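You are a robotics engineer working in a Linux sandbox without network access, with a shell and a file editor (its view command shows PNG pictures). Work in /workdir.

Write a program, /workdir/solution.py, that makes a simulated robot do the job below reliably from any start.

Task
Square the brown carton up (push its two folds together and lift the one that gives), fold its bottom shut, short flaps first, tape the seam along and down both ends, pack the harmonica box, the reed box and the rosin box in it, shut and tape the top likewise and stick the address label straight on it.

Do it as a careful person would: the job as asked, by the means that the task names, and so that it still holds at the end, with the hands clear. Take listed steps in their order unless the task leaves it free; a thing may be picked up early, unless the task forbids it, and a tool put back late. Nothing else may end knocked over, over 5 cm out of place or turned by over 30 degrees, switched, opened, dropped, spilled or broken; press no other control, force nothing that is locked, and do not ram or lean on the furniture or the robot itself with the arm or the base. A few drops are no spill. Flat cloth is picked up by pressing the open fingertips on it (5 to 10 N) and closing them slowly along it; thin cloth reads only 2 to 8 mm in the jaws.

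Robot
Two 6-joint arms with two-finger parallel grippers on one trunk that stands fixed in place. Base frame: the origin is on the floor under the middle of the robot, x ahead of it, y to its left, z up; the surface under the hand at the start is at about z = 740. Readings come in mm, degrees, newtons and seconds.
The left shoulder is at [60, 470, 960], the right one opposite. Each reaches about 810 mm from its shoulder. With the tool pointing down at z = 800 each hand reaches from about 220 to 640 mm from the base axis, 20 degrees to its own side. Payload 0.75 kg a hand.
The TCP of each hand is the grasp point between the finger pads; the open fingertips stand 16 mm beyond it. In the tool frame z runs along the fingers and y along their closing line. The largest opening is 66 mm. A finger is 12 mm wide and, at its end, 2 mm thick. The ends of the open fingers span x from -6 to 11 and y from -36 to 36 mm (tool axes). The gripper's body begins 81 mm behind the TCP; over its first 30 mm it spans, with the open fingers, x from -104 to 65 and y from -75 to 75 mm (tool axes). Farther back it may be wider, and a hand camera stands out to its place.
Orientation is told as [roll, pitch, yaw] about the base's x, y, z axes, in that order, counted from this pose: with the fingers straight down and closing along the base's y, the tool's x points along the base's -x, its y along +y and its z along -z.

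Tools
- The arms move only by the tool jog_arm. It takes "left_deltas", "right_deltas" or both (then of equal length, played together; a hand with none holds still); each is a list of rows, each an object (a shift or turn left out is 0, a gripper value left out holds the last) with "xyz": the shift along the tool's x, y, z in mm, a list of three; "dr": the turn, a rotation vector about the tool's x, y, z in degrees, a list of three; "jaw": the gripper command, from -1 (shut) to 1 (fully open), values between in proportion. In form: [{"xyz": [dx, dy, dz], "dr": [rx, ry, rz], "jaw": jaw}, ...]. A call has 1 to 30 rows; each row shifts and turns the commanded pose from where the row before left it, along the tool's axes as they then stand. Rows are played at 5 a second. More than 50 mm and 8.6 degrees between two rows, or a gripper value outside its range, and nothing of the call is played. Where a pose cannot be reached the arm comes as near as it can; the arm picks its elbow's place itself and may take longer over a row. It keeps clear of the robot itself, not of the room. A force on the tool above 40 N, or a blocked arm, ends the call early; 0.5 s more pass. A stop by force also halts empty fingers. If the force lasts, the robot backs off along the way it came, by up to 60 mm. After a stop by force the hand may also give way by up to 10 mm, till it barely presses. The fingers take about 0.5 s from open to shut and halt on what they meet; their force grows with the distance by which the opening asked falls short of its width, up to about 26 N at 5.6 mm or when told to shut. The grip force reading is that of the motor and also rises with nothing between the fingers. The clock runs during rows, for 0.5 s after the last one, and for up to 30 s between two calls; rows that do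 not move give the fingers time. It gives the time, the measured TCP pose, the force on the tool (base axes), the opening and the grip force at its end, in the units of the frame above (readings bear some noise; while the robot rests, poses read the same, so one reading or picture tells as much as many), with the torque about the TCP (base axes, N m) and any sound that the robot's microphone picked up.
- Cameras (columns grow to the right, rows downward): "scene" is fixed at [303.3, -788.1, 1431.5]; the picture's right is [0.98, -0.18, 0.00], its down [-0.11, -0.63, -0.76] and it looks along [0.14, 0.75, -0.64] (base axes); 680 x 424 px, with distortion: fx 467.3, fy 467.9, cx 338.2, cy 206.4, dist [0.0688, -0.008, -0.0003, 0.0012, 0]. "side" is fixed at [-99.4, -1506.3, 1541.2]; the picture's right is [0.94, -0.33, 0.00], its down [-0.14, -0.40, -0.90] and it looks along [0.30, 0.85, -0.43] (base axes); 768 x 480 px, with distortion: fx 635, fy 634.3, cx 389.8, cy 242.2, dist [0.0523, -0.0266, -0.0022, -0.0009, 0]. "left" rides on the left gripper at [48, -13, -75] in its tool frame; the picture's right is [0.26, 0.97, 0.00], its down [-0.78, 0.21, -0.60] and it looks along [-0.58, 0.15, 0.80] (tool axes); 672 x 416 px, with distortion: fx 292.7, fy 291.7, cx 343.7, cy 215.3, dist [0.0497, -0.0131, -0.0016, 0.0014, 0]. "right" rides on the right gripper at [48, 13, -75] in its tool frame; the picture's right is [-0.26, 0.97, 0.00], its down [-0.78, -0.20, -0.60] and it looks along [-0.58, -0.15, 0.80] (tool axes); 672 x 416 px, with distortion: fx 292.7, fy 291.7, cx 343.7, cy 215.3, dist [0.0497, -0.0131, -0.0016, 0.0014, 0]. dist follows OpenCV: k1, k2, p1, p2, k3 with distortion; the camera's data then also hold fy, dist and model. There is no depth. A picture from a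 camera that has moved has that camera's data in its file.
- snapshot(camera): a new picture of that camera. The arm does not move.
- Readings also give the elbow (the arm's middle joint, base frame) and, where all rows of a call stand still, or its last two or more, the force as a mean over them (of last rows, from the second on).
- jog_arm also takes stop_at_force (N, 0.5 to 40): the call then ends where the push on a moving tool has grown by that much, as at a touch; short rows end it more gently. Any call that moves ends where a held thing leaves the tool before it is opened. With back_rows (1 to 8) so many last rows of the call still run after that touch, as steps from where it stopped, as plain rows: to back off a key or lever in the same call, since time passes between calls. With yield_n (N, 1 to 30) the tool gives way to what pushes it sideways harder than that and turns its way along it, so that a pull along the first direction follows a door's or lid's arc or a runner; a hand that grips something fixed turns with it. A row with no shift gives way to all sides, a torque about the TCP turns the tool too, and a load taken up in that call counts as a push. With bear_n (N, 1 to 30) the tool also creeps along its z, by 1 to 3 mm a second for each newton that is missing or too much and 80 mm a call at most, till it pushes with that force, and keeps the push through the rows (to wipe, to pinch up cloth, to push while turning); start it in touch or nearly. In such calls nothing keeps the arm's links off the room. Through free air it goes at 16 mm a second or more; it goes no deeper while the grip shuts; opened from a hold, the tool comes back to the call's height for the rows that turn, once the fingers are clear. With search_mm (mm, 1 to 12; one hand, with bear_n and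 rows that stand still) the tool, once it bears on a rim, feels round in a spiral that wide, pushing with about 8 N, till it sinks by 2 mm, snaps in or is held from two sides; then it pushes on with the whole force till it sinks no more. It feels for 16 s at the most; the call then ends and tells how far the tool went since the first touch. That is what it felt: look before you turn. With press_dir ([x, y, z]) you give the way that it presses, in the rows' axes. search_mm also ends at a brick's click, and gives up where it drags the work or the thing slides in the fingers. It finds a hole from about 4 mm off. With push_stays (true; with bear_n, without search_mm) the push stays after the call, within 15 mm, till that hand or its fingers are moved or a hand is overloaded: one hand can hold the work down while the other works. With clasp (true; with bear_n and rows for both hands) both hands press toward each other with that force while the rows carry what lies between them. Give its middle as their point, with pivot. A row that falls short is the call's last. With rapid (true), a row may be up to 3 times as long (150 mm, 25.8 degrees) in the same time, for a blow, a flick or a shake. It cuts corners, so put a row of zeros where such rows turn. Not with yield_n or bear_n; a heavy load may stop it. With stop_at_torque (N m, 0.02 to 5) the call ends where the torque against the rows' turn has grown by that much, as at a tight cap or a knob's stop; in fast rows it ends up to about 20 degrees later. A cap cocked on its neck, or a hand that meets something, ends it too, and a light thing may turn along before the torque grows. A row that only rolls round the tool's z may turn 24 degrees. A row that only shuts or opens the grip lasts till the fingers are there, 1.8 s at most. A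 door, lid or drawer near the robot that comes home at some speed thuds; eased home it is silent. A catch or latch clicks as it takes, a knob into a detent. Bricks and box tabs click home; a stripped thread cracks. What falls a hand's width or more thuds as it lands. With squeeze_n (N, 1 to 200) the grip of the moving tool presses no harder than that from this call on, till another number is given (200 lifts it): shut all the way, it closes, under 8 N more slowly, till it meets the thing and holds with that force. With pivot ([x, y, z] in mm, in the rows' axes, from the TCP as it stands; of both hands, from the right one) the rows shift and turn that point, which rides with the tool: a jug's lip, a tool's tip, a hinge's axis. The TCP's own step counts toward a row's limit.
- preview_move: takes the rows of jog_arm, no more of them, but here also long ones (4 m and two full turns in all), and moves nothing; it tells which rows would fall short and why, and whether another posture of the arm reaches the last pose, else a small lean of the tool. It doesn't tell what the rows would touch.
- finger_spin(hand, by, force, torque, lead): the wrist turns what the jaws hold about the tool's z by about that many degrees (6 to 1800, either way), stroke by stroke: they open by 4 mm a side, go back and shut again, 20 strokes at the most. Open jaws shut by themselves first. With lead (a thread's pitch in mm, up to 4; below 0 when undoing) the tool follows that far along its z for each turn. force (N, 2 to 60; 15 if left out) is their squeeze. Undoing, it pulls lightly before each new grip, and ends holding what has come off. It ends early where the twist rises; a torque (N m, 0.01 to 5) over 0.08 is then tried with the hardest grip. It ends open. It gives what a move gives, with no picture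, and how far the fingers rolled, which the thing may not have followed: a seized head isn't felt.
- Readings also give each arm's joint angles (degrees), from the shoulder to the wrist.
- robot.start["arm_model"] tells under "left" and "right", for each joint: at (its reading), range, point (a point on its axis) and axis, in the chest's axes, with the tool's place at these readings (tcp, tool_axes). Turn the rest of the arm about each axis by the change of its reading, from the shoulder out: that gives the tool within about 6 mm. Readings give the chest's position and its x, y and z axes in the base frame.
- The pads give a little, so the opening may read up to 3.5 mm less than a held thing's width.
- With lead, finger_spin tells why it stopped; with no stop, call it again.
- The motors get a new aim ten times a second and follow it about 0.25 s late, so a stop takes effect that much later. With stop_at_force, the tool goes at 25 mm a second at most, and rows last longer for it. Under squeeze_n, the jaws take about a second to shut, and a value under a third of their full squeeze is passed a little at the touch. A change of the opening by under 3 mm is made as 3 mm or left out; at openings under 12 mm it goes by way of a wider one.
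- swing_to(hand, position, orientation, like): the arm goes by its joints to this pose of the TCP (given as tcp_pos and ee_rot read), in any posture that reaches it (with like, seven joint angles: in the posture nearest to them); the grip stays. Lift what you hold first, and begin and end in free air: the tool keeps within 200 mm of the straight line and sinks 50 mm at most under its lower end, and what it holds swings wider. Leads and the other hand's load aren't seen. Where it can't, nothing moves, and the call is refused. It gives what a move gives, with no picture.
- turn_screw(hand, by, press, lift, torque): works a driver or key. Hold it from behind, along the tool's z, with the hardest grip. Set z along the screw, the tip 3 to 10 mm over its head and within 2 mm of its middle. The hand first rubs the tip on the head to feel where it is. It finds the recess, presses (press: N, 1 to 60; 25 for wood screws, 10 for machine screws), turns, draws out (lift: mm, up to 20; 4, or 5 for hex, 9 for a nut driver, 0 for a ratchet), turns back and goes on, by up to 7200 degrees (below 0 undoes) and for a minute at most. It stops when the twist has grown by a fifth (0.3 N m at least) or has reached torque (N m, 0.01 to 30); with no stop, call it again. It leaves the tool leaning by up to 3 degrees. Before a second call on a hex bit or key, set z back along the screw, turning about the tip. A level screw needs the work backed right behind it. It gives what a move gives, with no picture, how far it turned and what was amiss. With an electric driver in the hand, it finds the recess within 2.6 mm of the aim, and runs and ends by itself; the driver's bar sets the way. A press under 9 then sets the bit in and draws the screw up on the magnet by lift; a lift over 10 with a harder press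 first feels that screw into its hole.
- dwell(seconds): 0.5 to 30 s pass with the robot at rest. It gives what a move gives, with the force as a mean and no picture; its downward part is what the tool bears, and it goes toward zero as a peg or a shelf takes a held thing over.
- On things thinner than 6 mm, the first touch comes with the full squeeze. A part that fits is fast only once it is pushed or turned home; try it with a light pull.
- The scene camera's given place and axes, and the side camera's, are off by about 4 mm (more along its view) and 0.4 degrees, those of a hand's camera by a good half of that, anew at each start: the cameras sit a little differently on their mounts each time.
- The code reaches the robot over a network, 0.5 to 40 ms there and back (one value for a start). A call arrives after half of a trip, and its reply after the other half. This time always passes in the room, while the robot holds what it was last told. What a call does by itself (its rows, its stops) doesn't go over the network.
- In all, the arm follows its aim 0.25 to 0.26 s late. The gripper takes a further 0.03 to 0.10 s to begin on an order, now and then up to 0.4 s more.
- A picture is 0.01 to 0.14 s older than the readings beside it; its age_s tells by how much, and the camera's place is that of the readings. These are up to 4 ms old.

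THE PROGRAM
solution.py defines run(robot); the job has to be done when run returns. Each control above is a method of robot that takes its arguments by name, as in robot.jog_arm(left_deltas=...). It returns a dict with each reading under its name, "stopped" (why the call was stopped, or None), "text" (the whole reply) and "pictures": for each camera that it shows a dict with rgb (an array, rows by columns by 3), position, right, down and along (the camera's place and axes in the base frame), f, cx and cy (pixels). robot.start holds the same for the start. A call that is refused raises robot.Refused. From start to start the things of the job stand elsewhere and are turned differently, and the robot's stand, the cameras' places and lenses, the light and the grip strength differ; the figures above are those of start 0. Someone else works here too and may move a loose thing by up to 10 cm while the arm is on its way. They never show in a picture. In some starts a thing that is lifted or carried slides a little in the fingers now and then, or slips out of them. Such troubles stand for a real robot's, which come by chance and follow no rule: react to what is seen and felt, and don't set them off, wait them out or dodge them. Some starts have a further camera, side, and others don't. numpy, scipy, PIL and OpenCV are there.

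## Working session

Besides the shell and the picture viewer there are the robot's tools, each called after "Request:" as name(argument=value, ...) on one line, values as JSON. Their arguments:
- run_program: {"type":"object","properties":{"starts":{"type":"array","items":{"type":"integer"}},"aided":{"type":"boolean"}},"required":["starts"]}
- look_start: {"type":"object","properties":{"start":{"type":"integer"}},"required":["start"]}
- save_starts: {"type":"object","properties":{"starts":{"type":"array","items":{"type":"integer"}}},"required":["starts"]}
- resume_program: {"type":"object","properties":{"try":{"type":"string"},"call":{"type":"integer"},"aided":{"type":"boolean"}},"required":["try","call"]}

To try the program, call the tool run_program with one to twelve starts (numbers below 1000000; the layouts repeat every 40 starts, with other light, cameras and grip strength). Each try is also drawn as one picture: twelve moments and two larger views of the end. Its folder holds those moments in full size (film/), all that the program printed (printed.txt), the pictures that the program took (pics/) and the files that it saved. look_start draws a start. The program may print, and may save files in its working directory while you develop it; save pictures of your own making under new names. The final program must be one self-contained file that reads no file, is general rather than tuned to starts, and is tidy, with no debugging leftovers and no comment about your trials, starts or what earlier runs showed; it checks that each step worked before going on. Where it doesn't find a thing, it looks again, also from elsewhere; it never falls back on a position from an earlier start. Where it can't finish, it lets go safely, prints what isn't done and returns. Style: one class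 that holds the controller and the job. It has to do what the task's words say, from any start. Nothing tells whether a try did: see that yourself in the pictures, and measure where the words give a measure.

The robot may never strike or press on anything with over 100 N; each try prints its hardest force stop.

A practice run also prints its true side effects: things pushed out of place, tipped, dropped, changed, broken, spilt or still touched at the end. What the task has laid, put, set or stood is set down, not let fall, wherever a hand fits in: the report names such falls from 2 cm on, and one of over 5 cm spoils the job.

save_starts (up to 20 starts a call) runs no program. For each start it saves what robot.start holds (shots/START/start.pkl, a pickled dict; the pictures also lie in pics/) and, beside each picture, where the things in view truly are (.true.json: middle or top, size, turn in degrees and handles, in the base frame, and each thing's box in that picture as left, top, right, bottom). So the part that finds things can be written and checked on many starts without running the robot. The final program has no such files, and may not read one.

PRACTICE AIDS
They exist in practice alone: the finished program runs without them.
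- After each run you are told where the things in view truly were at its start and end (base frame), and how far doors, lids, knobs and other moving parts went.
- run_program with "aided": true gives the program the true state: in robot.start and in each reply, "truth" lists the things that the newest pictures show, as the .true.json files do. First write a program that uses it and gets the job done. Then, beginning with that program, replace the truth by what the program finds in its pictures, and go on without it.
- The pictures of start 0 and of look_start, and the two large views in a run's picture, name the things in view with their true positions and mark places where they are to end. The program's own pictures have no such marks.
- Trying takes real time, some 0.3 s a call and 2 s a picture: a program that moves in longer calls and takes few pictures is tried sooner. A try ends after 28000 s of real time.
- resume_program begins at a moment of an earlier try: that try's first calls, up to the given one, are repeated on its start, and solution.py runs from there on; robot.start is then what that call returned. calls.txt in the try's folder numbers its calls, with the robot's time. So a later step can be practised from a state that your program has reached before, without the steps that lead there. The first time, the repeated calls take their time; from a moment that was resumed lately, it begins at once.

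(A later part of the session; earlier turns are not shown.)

View /workdir/runs/081_start155/film.png

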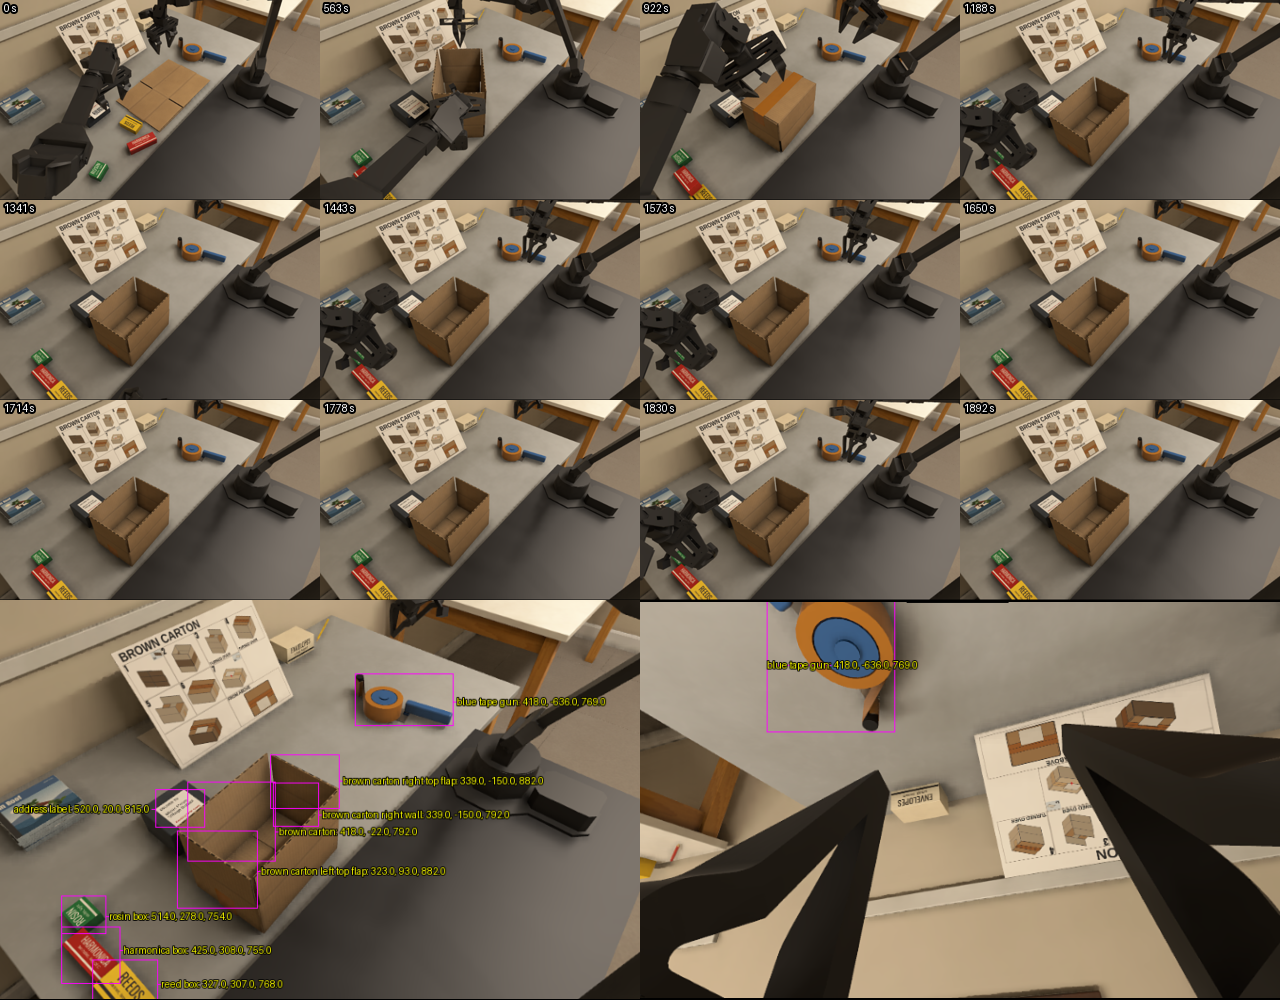

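```bash
cd /workdir; wc -l work/src/*
```

```text
    54 work/src/00_head.py
   238 work/src/10_geom.py
   126 work/src/11_moves.py
   160 work/src/12_shapes.py
   335 work/src/20_ctl.py
   127 work/src/30_see.py
   173 work/src/35_survey.py
   196 work/src/40_plan.py
    67 work/src/50_square.py
    41 work/src/52_stand.py
    64 work/src/55_clasp.py
   135 work/src/58_pack.py
    93 work/src/60_fold.py
   167 work/src/70_tape.py
   117 work/src/80_label.py
   127 work/src/90_job.py
  2220 total
```

```bash
cd /workdir; cp -r work/src work/src_v11; cat work/src/00_head.py work/src/10_geom.py work/src/11_moves.py
```

```text
"""Squares a flat carton, tapes its bottom, packs three boxes, tapes its top and labels it."""
import contextlib
import itertools
import math
import re
from types import SimpleNamespace

import cv2
import numpy as np
from scipy.sparse.csgraph import dijkstra
from scipy.spatial.transform import Rotation

JOB = ("square the carton", "fold the short bottom flaps", "tape the bottom", "turn the carton over", "pack the reed box",
       "pack the harmonica box", "pack the rosin box", "fold the short top flaps", "tape the top", "lay the label on",
       "press the label down")
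# Lengths are in mm, angles in degrees. A pose is a pair (position, axes as columns).
TABLE = 740.0
LEFT, RIGHT = HANDS = ("left", "right")
SIDE, OTHER = {LEFT: -1, RIGHT: 1}, {LEFT: RIGHT, RIGHT: LEFT}
SHOULDER = {LEFT: np.array([60.0, 470, 960]), RIGHT: np.array([60.0, -470, 960])}
UPPER_ARM, FOREARM, HAND, ELBOW_OFFSET = 305.9, 300.0, 199.8, 11.31
LIMITS = np.array([[-175.0, 175], [-104, 70], [2, 178], [-175, 175], [-105, 126], [-175, 175]])
FRICTION_LAG = np.array([0.27, 0.5, 0.48, 0.15, 0.15, 0.33])
SOFTNESS = np.array([0.8, 0.32, 0.31, 0.7, 0.4, 2.5])  # degrees that a joint gives for each N m
FLANGE = np.array([[0.0, 0, 1], [0, 1, 0], [-1, 0, 0]])
DOWN = np.diag([-1.0, 1, -1])
UP = np.array([0.0, 0, 1])
ORIGIN = np.zeros(3), np.eye(3)
OPENING = 66.0
ROW_LIMITS = 49, 8.5  # how far a row may shift and turn the tool
# Half sizes of the squared carton: along its seam, across it, up its walls and up to the edges of its open flaps.
LENGTH, BREADTH, WALL, TALL = 123.5, 88.5, 50.5, 137.0
UPRIGHT = 102.5  # the height of its walls' tops when it stands on its shut bottom
LABEL_PLACE = 40  # how far from the seam the label's middle is to lie
ITEMS = {"reed box": (85, 52, 26), "harmonica box": (115, 40, 30), "rosin box": (55, 45, 28)}
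ITEM_COLOURS = {"reed box": "yellow", "harmonica box": "red", "rosin box": "green"}
# The tape gun in its own frame, x from its handle to its nose: its roller's middle, and all of it as balls.
ROLLER = np.array([141.5, -49.5, 0])
GUN = np.array([(x, -16.5, 0, 19) for x in (-140, -110, -80)] + [(38, 9.5, 0, 58), (100, -30, 0, 32), (141.5, -49.5, 0, 27)])
GUN_BOXES = (((-84, -16.5, -7), (138, 24, 44)), ((38, 9.5, 0), (104, 104, 54)), ((118, -28, 0), (72, 68, 58)))
FEEDER_BOXES = (((27, 0, -38), (122, 122, 76)), ((-44, 0, 0), (28, 78, 4)))  # in the label's frame
# Colours, after division by the table's: the direction and the length of (red - green, green - blue).
HUES = {"brown": (50, 0.3), "red": (8, 0.65), "yellow": (76, 0.75), "green": (142, 0.42), "blue": (237, 0.43)}
CELL = 6
GRID = np.stack(np.meshgrid(np.arange(100.0, 860, CELL), np.arange(-800.0, 560, CELL), indexing="ij"), axis=2)
# How far an arm's joints and shoulder may be off their readings, and the places and axes of fixed and hand cameras.
ARM_SPREAD = np.array([0.8, 0.3, 0.35, 2.5, 1.5, 2.6, 4, 1.2, 1.6])
SKEW_SPREAD = np.array([[4, 4, 8, 0.4, 0.4, 0.4], [1.6, 1.6, 3.5, 0.2, 0.2, 0.15]])
# Joint angles: at rest, and those from which the hand cameras survey the table with the wrists turned in many ways.
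REST = np.array([0.0, -30, 115, 0, 70, 0])
SURVEY = {LEFT: ((72, 18, 71, -38, 67, -122), (71, 30, 49, -51, 104, -137), (51, 20, 97, 98, 28, 14), (37, 46, 42, 42, 90, -33),
                 (13, 21, 92, 84, 62, 101), (-7, 8, 88, 51, 99, 29), (-6, -16, 116, 42, 56, 131)),
          RIGHT: ((67, 34, 58, -24, 101, 100), (76, 7, 104, -54, 86, -85), (56, -5, 140, -74, 62, -67), (-18, 12, 130, 71, 88, -11),
                  (-48, -1, 97, 53, 90, 103), (-57, -27, 134, 56, 61, 91), (-35, -23, 108, -1, 77, -139))}


def vec(*values):
    return np.array(values, float)


def unit(v):
    return np.asarray(v, float) / np.linalg.norm(v)


def sin(angle):
    return math.sin(math.radians(angle))


def cos(angle):
    return math.cos(math.radians(angle))


def wrap(angle, period=360):
    return (angle + period / 2) % period - period / 2


def heading(v):
    return math.degrees(math.atan2(v[1], v[0]))


def rx(a):
    return np.array([[1, 0, 0], [0, cos(a), -sin(a)], [0, sin(a), cos(a)]])


def ry(a):
    return np.array([[cos(a), 0, sin(a)], [0, 1, 0], [-sin(a), 0, cos(a)]])


def rz(a):
    return np.array([[cos(a), -sin(a), 0], [sin(a), cos(a), 0], [0, 0, 1]])


def turn(rotvec):
    return cv2.Rodrigues(np.radians(np.asarray(rotvec, float)))[0]


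def turn_between(a, b):
    """The rotation vector that takes axes a to axes b, told in a."""
    return np.degrees(Rotation.from_matrix(a.T @ b).as_rotvec())


def lean(azimuth, tilt, roll=0):
    """Tool axes that point down, leaned by tilt toward azimuth and rolled about the fingers."""
    return rz(azimuth) @ ry(-tilt) @ DOWN @ rz(roll)


def tip_at(point, axes):
    """The pose that puts the shut fingertips over a point, their lowest corner at its height."""
    low = min(axes[2] @ vec(x, y, 16) for x in (-5, 9) for y in (-2, 2))
    middle = axes @ vec(2, 0, 16)
    return np.asarray(point, float) - vec(middle[0], middle[1], low), axes


def touching(point, axes, toward):
    """The pose in which the shut fingertips, coming toward a face, meet it at a point."""
    corner = vec(2, 0, 16) + np.clip(5 * axes.T @ toward, -1, 1) * (7, 2, 0)
    return point - axes @ corner, axes


def give(hand, q, force, point):
    """How far the soft joints turn under a force on a point of the tool."""
    (tcp, axes), elbow, wrist, joints = linkage(hand, q)
    levers = tcp + axes @ point - np.array([SHOULDER[hand]] * 2 + [elbow] + [wrist] * 3)
    return SOFTNESS * np.sum(np.cross(levers / 1000, force) * joints, axis=1)


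def pressing(hand, pose, force, point=(0, 0, 16)):
    """The pose to aim at so that the soft arm, held at this pose, pushes with this force at a point of the tool."""
    for q in inverse(hand, pose):
        return forward(hand, q + give(hand, q, force, point))
    return pose


def shifted(pose, by):
    return pose[0] + by, pose[1]


def backed(pose, by):
    """The pose drawn back along the fingers."""
    return shifted(pose, -by * pose[1][:, 2])


def placed(frame, pose):
    """A pose that is told in a frame, in the frame's own terms."""
    return frame[0] + frame[1] @ pose[0], frame[1] @ pose[1]


def seen_from(frame, pose):
    """A pose as it is told in a frame."""
    return (pose[0] - frame[0]) @ frame[1], frame[1].T @ pose[1]


def camera_pose(picture):
    axes = np.column_stack([picture["right"], picture["down"], picture["along"]])
    return vec(*picture["position"]), Rotation.from_matrix(axes).as_matrix()


def linkage(hand, q):
    """TCP pose, elbow, wrist and the axes of the six joints."""
    s = SIDE[hand]
    waist = rz(s * q[0])
    elbow = SHOULDER[hand] + UPPER_ARM * (waist @ ry(q[1] + ELBOW_OFFSET))[:, 2]
    fore = waist @ ry(q[1] + q[2] - 90)
    wrist = elbow + FOREARM * fore[:, 0]
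    bent = fore @ rx(s * q[3]) @ ry(q[4])
    axes = bent @ rx(s * q[5]) @ FLANGE
    joints = [s * UP, waist[:, 1], waist[:, 1], s * fore[:, 0], bent[:, 1], s * bent[:, 0]]
    return (wrist + HAND * axes[:, 2], axes), elbow, wrist, joints


def forward(hand, q):
    return linkage(hand, q)[0]


def inverse(hand, pose):
    """The joint angles, within their limits, that reach a pose: none, one or two sets."""
    s = SIDE[hand]
    w = pose[0] - HAND * pose[1][:, 2] - SHOULDER[hand]
    reach, out = np.linalg.norm(w), math.hypot(w[0], w[1])
    if not 120 < reach < UPPER_ARM + FOREARM - 1:
        return []
    upper = math.degrees(math.atan2(out, w[2])
                         - math.acos((UPPER_ARM ** 2 + reach ** 2 - FOREARM ** 2) / (2 * UPPER_ARM * reach)))
    slope = math.degrees(math.atan2(UPPER_ARM * cos(upper) - w[2], out - UPPER_ARM * sin(upper)))
    m = (rz(heading(w)) @ ry(slope)).T @ pose[1] @ FLANGE.T
    bend = math.degrees(math.acos(min(1, max(-1, m[0, 0]))))
    first, last = heading((-m[2, 0], m[1, 0])), heading((m[0, 2], m[0, 1]))
    arm = (s * heading(w), upper - ELBOW_OFFSET, slope + 90 - upper + ELBOW_OFFSET)
    both = (vec(*arm, s * first, bend, s * last), vec(*arm, s * wrap(first + 180), -bend, s * wrap(last + 180)))
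    return [q for q in both if slack(q) >= 0]


def slack(q):
    """How far the joints are from their limits."""
    return min((q - LIMITS[:, 0]).min(), (LIMITS[:, 1] - q).min())


def legs(a, b):
    """The way between two sets of joint angles, split so that the forearm doesn't roll while the wrist is straight."""
    if a[4] * b[4] >= 0:
        return [(a, b)]
    straight = a + (b - a) * a[4] / (a[4] - b[4])
    first, last = (straight + (end - straight) * min(1, 12 / abs(end[4])) * (1, 1, 1, 0, 1, 1) for end in (a, b))
    return [(a, first), (first, last), (last, b)]


def strides(hand, a, b):
    """Joint angles from a to b in steps that fit a row."""
    tcps = np.array([forward(hand, q)[0] for q in np.linspace(a, b, 5)])
    d = np.abs(b - a)
    n = math.ceil(max(4 * np.linalg.norm(np.diff(tcps, axis=0), axis=1).max() / 35,
                      (d[0] + abs((b - a)[1:3].sum()) + d[3:].sum()) / 8, d.max() / 7, 1))
    return list(np.linspace(a, b, n + 1)[1:])


def sag(hand, q):
    """How far the arm's own weight bends each of its soft joints."""
    (tcp, axes), elbow, wrist, joints = linkage(hand, q)
    mass = tcp - axes @ vec(30, 0, 100)
    arms = [(elbow + wrist + mass) / 3 - SHOULDER[hand], (wrist + mass) / 2 - elbow] + [mass - wrist] * 3
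    levers = [(j[1] * a[0] - j[0] * a[1]) / 1000 for j, a in zip(joints[1:], arms)]
    return vec(0, *levers) * (0, 3.0, 2.1, 4.5, 2.2, 2.5)


def distance(a, b):
    """The least distance between two sets of balls (x, y, z, radius)."""
    return (np.linalg.norm(a[:, None, :3] - b[:, :3], axis=2) - a[:, 3:] - b[:, 3]).min()


def part(ways, first, last=None):
    return {hand: poses[first:last] for hand, poses in ways.items()}


def block(middle, size, yaw=0):
    """An obstacle, which is a list of upright boxes."""
    return [(vec(*middle), rz(yaw), vec(*size) / 2)]


def blocks(frame, *boxes):
    """An obstacle made of boxes (middle, size) that are told in a frame."""
    return [(frame[0] + frame[1] @ middle, frame[1], vec(*size) / 2) for middle, size in boxes]


def room_between(balls, boxes):
    """The least distance between balls (x, y, z, radius) and boxes."""
    if not boxes:
        return math.inf
    middles, axes, halves = (np.array(parts) for parts in zip(*boxes))
    out = np.abs((balls[:, :3] - middles[:, None]) @ axes) - halves[:, None]
    return (np.linalg.norm(np.maximum(out, 0), axis=2) + np.minimum(out.max(axis=2), 0) - balls[:, 3]).min()


def carried(frame, balls):
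    """Balls that are told in a frame, in the frame's own terms."""
    return np.column_stack([frame[0] + balls[:, :3] @ frame[1].T, balls[:, 3]])


def level(x, y, z, yaw):
    return vec(x, y, z), rz(yaw)


def yaw_of(frame):
    return heading(frame[1][:, 0])


def between(start, end, count):
    """So many frames from start to end, both included."""
    return [(start[0] + share * (end[0] - start[0]), start[1] @ turn(share * turn_between(start[1], end[1])))
            for share in np.linspace(0, 1, count)]


def apart(a, b):
    """How far two frames are from each other on the table, and by how much they are turned."""
    return vec(np.linalg.norm((a[0] - b[0])[:2]), abs(wrap(yaw_of(a) - yaw_of(b))))


def lattice(xs, ys, zs, radius=4):
    return np.array([(*p, radius) for p in itertools.product(xs, ys, zs)], float)


def rim_of(length, breadth, heights):
    """Points round a rectangle of these half sizes, as balls."""
    xs, ys = (np.linspace(-half, half, int(half / 14) + 2) for half in (length, breadth))
    return np.vstack([lattice(xs, ys[[0, -1]], heights, 0), lattice(xs[[0, -1]], ys, heights, 0)])


# The gripper as balls (x, y, z, radius) in the tool frame.
GRIPPER = np.vstack([
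    lattice((-16, 16), np.linspace(-72, 72, 7), (-77, -96)), lattice((-113, -88, -64), (-20, 20), (-97, -134)),
    lattice((48, 62), (-28, 0, 28), (-74, -89)), lattice((-24, 26), (-26, 26), (-48,)),
    lattice((-8,), (0,), (-112,), 34), lattice((0,), (0,), (-145, -175, -205), 37)])
FINGER = np.array([(2, 1, 10, 6), (2, 5, -6, 11), (2, 11, -26, 17)], float)
# The right hand's poses in the gun's frame.
TAPING_GRASP = vec(-38, -16.5, -3), lean(0, 45, 180)
MOVING_GRASPS = [(vec(-38, -16.5, -3), lean(0, tilt, roll)) for tilt, roll in ((33, 0), (45, 180), (20, 0), (45, 0), (33, 180), (0, 0), (0, 180))]


def taping(top, grasp, high=96, low=32, force=0, dabbing=False):
    """The right hand's poses for a strip of tape: up the right end at the pitch high, over its corner to the seam's middle,
    to the left corner, down the left end at the pitch low, and for the cut. Each is told by the roller's x along the seam
    and z over the flaps, the gun's pitch and the push. Dabbing up the end twists the gun less in a weak grip than rolling."""
    def rolling(x, z, pitch, along=0, down=0):
        axes = ry(pitch) @ rx(90)
        pose = placed(placed(top, (vec(x, 0, z) - axes @ ROLLER, axes)), grasp)
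        return pressing(RIGHT, pose, top[1] @ vec(along, 0, -down), (ROLLER - grasp[0]) @ grasp[1])

    end = LENGTH + 11
    dabs = [step for z in (-36, -23, -10, 2) for step in ((end + 5, z + 2, high), (end, z, high, -force, 3))] + [(end + 5, 4, high)]
    stretches = ([(end + 24, -44, high), *(dabs if dabbing else [(end, -44, high), (end, -44, high, -force), (end, 6, high, -force)])],
                 [(end, 22, high, -3), (LENGTH - 6, 21, high), (LENGTH - 15, 19, high), (LENGTH - 17, 14, high, 0, 4.5),
                  (LENGTH - 60, 14, high / 2 + 44, 0, 6.5), (5, 14, 88, 0, 7)],
                 [(20 - LENGTH, 14, 78, 0, 7), (-LENGTH, 13, 75, 0, 5), (-end - 4, 16, 60)],
                 [(-end - 8, 0, low - 5), (5 - end, 0, low - 5, 5.5), (5 - end, -42, low, 5.5), (-end - 8, -42, low)],
                 [(-end - 10, -44, 66), (-end - 25, -30, 70), (-end - 40, 75, 70)])
    return [[rolling(*step) for step in steps] for steps in stretches]


# ---- The hands' poses for squaring, told from the flat carton's left fold: x along it, y away from the carton

LEFT_FOLD = level(-205, 0, 0, 90)
TUBE = level(-85, 0, BREADTH, 0)  # the squared carton's middle, told from the flat one's
SHIFT = 45  # how far the opening carton is slid to the right, away from the left hand


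def stop(roll, push=0.35, slid=0, back=0, up=0):
    """The left fingertips on the table against the left fold."""
    return tip_at((-14 * push, 2 - 10 * push - slid + back, up - 4), lean(-85, 33 + slid / 3.5, roll))


def poke(angle, push, back=0, up=0):
    """The right fingertips' corner against the right fold, which is raised by angle."""
    tool = lean(np.interp(angle, (10, 45), (65, 80)), np.interp(angle, (10, 50), (40, 45)))
    return tip_at((-6 * push, -240 - 171 * cos(angle) + 26 * push * cos(angle / 2) - back,
                   171 * sin(angle) - 26 * push * sin(angle / 2) + up - 0.5), tool)


def fork(roll, angle, slid=0, push=0.35, back=0, up=0):
    """The open right fingers astride the raised fold."""
    tool = lean(90, 18, roll)
    lower = vec(0, -240 - slid - 170 * cos(angle) - 3 * sin(angle) + 20 * cos(max(angle, 72)) / sin(max(angle, 72)),
                170 * sin(angle) - 14)
    upright = np.interp(angle, (70, 82), (0, 1))
    press = (1 - upright) * 26 * push * vec(-0.2, cos(angle / 2), -0.35 * sin(angle / 2)) + upright * vec(0, 1, -7)
    return lower + press + vec(0, 33 * cos(18) - back, 33 * sin(18) + up) - tool @ vec(2, 0, 16), tool


def stopping(roll):
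    return [stop(roll, 0, 0, 12, 40), stop(roll, 0, 0, 12, 4), stop(roll, 0, SHIFT, 0, 4)]


def poking():
    return [poke(0, 0, 12, 70), poke(0, 0, 10), poke(30, 0), poke(65, 0)]


def forking(roll, angle=14):
    return [fork(roll, angle, 0, 0, 30, 70), fork(roll, angle, 0, 0, 25, 8), fork(roll, 45), fork(roll, 70),
            fork(roll, 70, SHIFT), fork(roll, 100, SHIFT), fork(roll, 138, SHIFT)]


def drag_holds(*tilts):
    """The pads grip the better, the more steeply the fingers stand."""
    return list(itertools.product(tilts, (0, 90, -90, 180)))


SLIDES = [vec(x, y, 0) for x in range(-120, 121, 15) for y in range(-120, 151, 15)]  # how the flat carton may be shifted to turn it
TURNING_SPOTS = [vec(95, 45, 1), vec(95, -45, 1), vec(108, -60, 1)]  # where two hands may press on the shut carton to turn it


# ---- The left hand's poses on the carton's flaps, and either hand's on the label

def on_tube(box, along, tilt, roll, back=0):
    """Pinching a long flap of the open tube by its free edge; box is the tube's middle, with z toward that end."""
    tool = lean(0, tilt, roll)
    flap = placed(box, (vec(0, BREADTH - 2, WALL), rx(-2)))
    return placed(flap, (vec(along, 0, TALL - WALL - 11) - back * tool[:, 2], tool))


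TUBE_HOLDS = [(*spot, roll) for spot in ((-55, 50), (-70, 40), (-70, 30), (-85, 50)) for roll in (0, 180)]


def on_flap(top, side, angle, tilt, roll, back=0):
    """Pinching the near (-1) or the far (1) long flap, which is turned in by angle: by its left edge, or steeply from above."""
    flap = placed(top, (vec(0, side * (BREADTH - 1.75), 0), rx(side * angle)))
    if tilt < 55:
        return placed(flap, backed((vec(-70, 0, 74), lean(0, tilt, roll)), back))
    return placed(flap, (vec(-LENGTH + 14 - back, 0, 64), lean(0, tilt, roll)))


def on_label(label, pinch, tilt, back=0, up=0):
    """Pinching the label: pinch is the fingertips' x and y on it, the way that they point, and the hand's roll."""
    x, y, azimuth, roll = pinch
    tool = lean(azimuth, tilt, roll)
    return placed(label, (vec(x, y, up) - back * rz(azimuth)[:, 0] - tool @ vec(2, 0, 16), tool))


def pinch_of(grasp):
    """The pinch by which a hand holds the label, from its pose in the label's frame."""
    return *(grasp[0] + grasp[1] @ (2, 0, 16))[:2], heading(grasp[1][:, 2]), math.copysign(90, grasp[1][2, 1])


def peeling(label, pinch, tilt):
    return [on_label(label, pinch, tilt, *step) for step in ((34, 25), (24, 0), (0, 0), (0, 30), (24, 100))]


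def label_place(top, hand, side):
    return placed(top, level(0, LABEL_PLACE * side, 0, 90 + 90 * SIDE[hand]))


def laying(label, pinch):
    return [on_label(label, pinch, 60, *step) for step in ((0, 120), (0, 100), (0, 12), (0, 8), (40, 8), (70, 90))]


def pinning(label, *hold):
    """The other hand's shut fingertips over and on the label's free end."""
    return [placed(label, tip_at((25, 0, height), lean(*hold))) for height in (52, 2)]


PINNING_HOLDS = list(itertools.product((180, 135, -135, 90, -90), (35, 50), (0, 90, -90, 180)))
```

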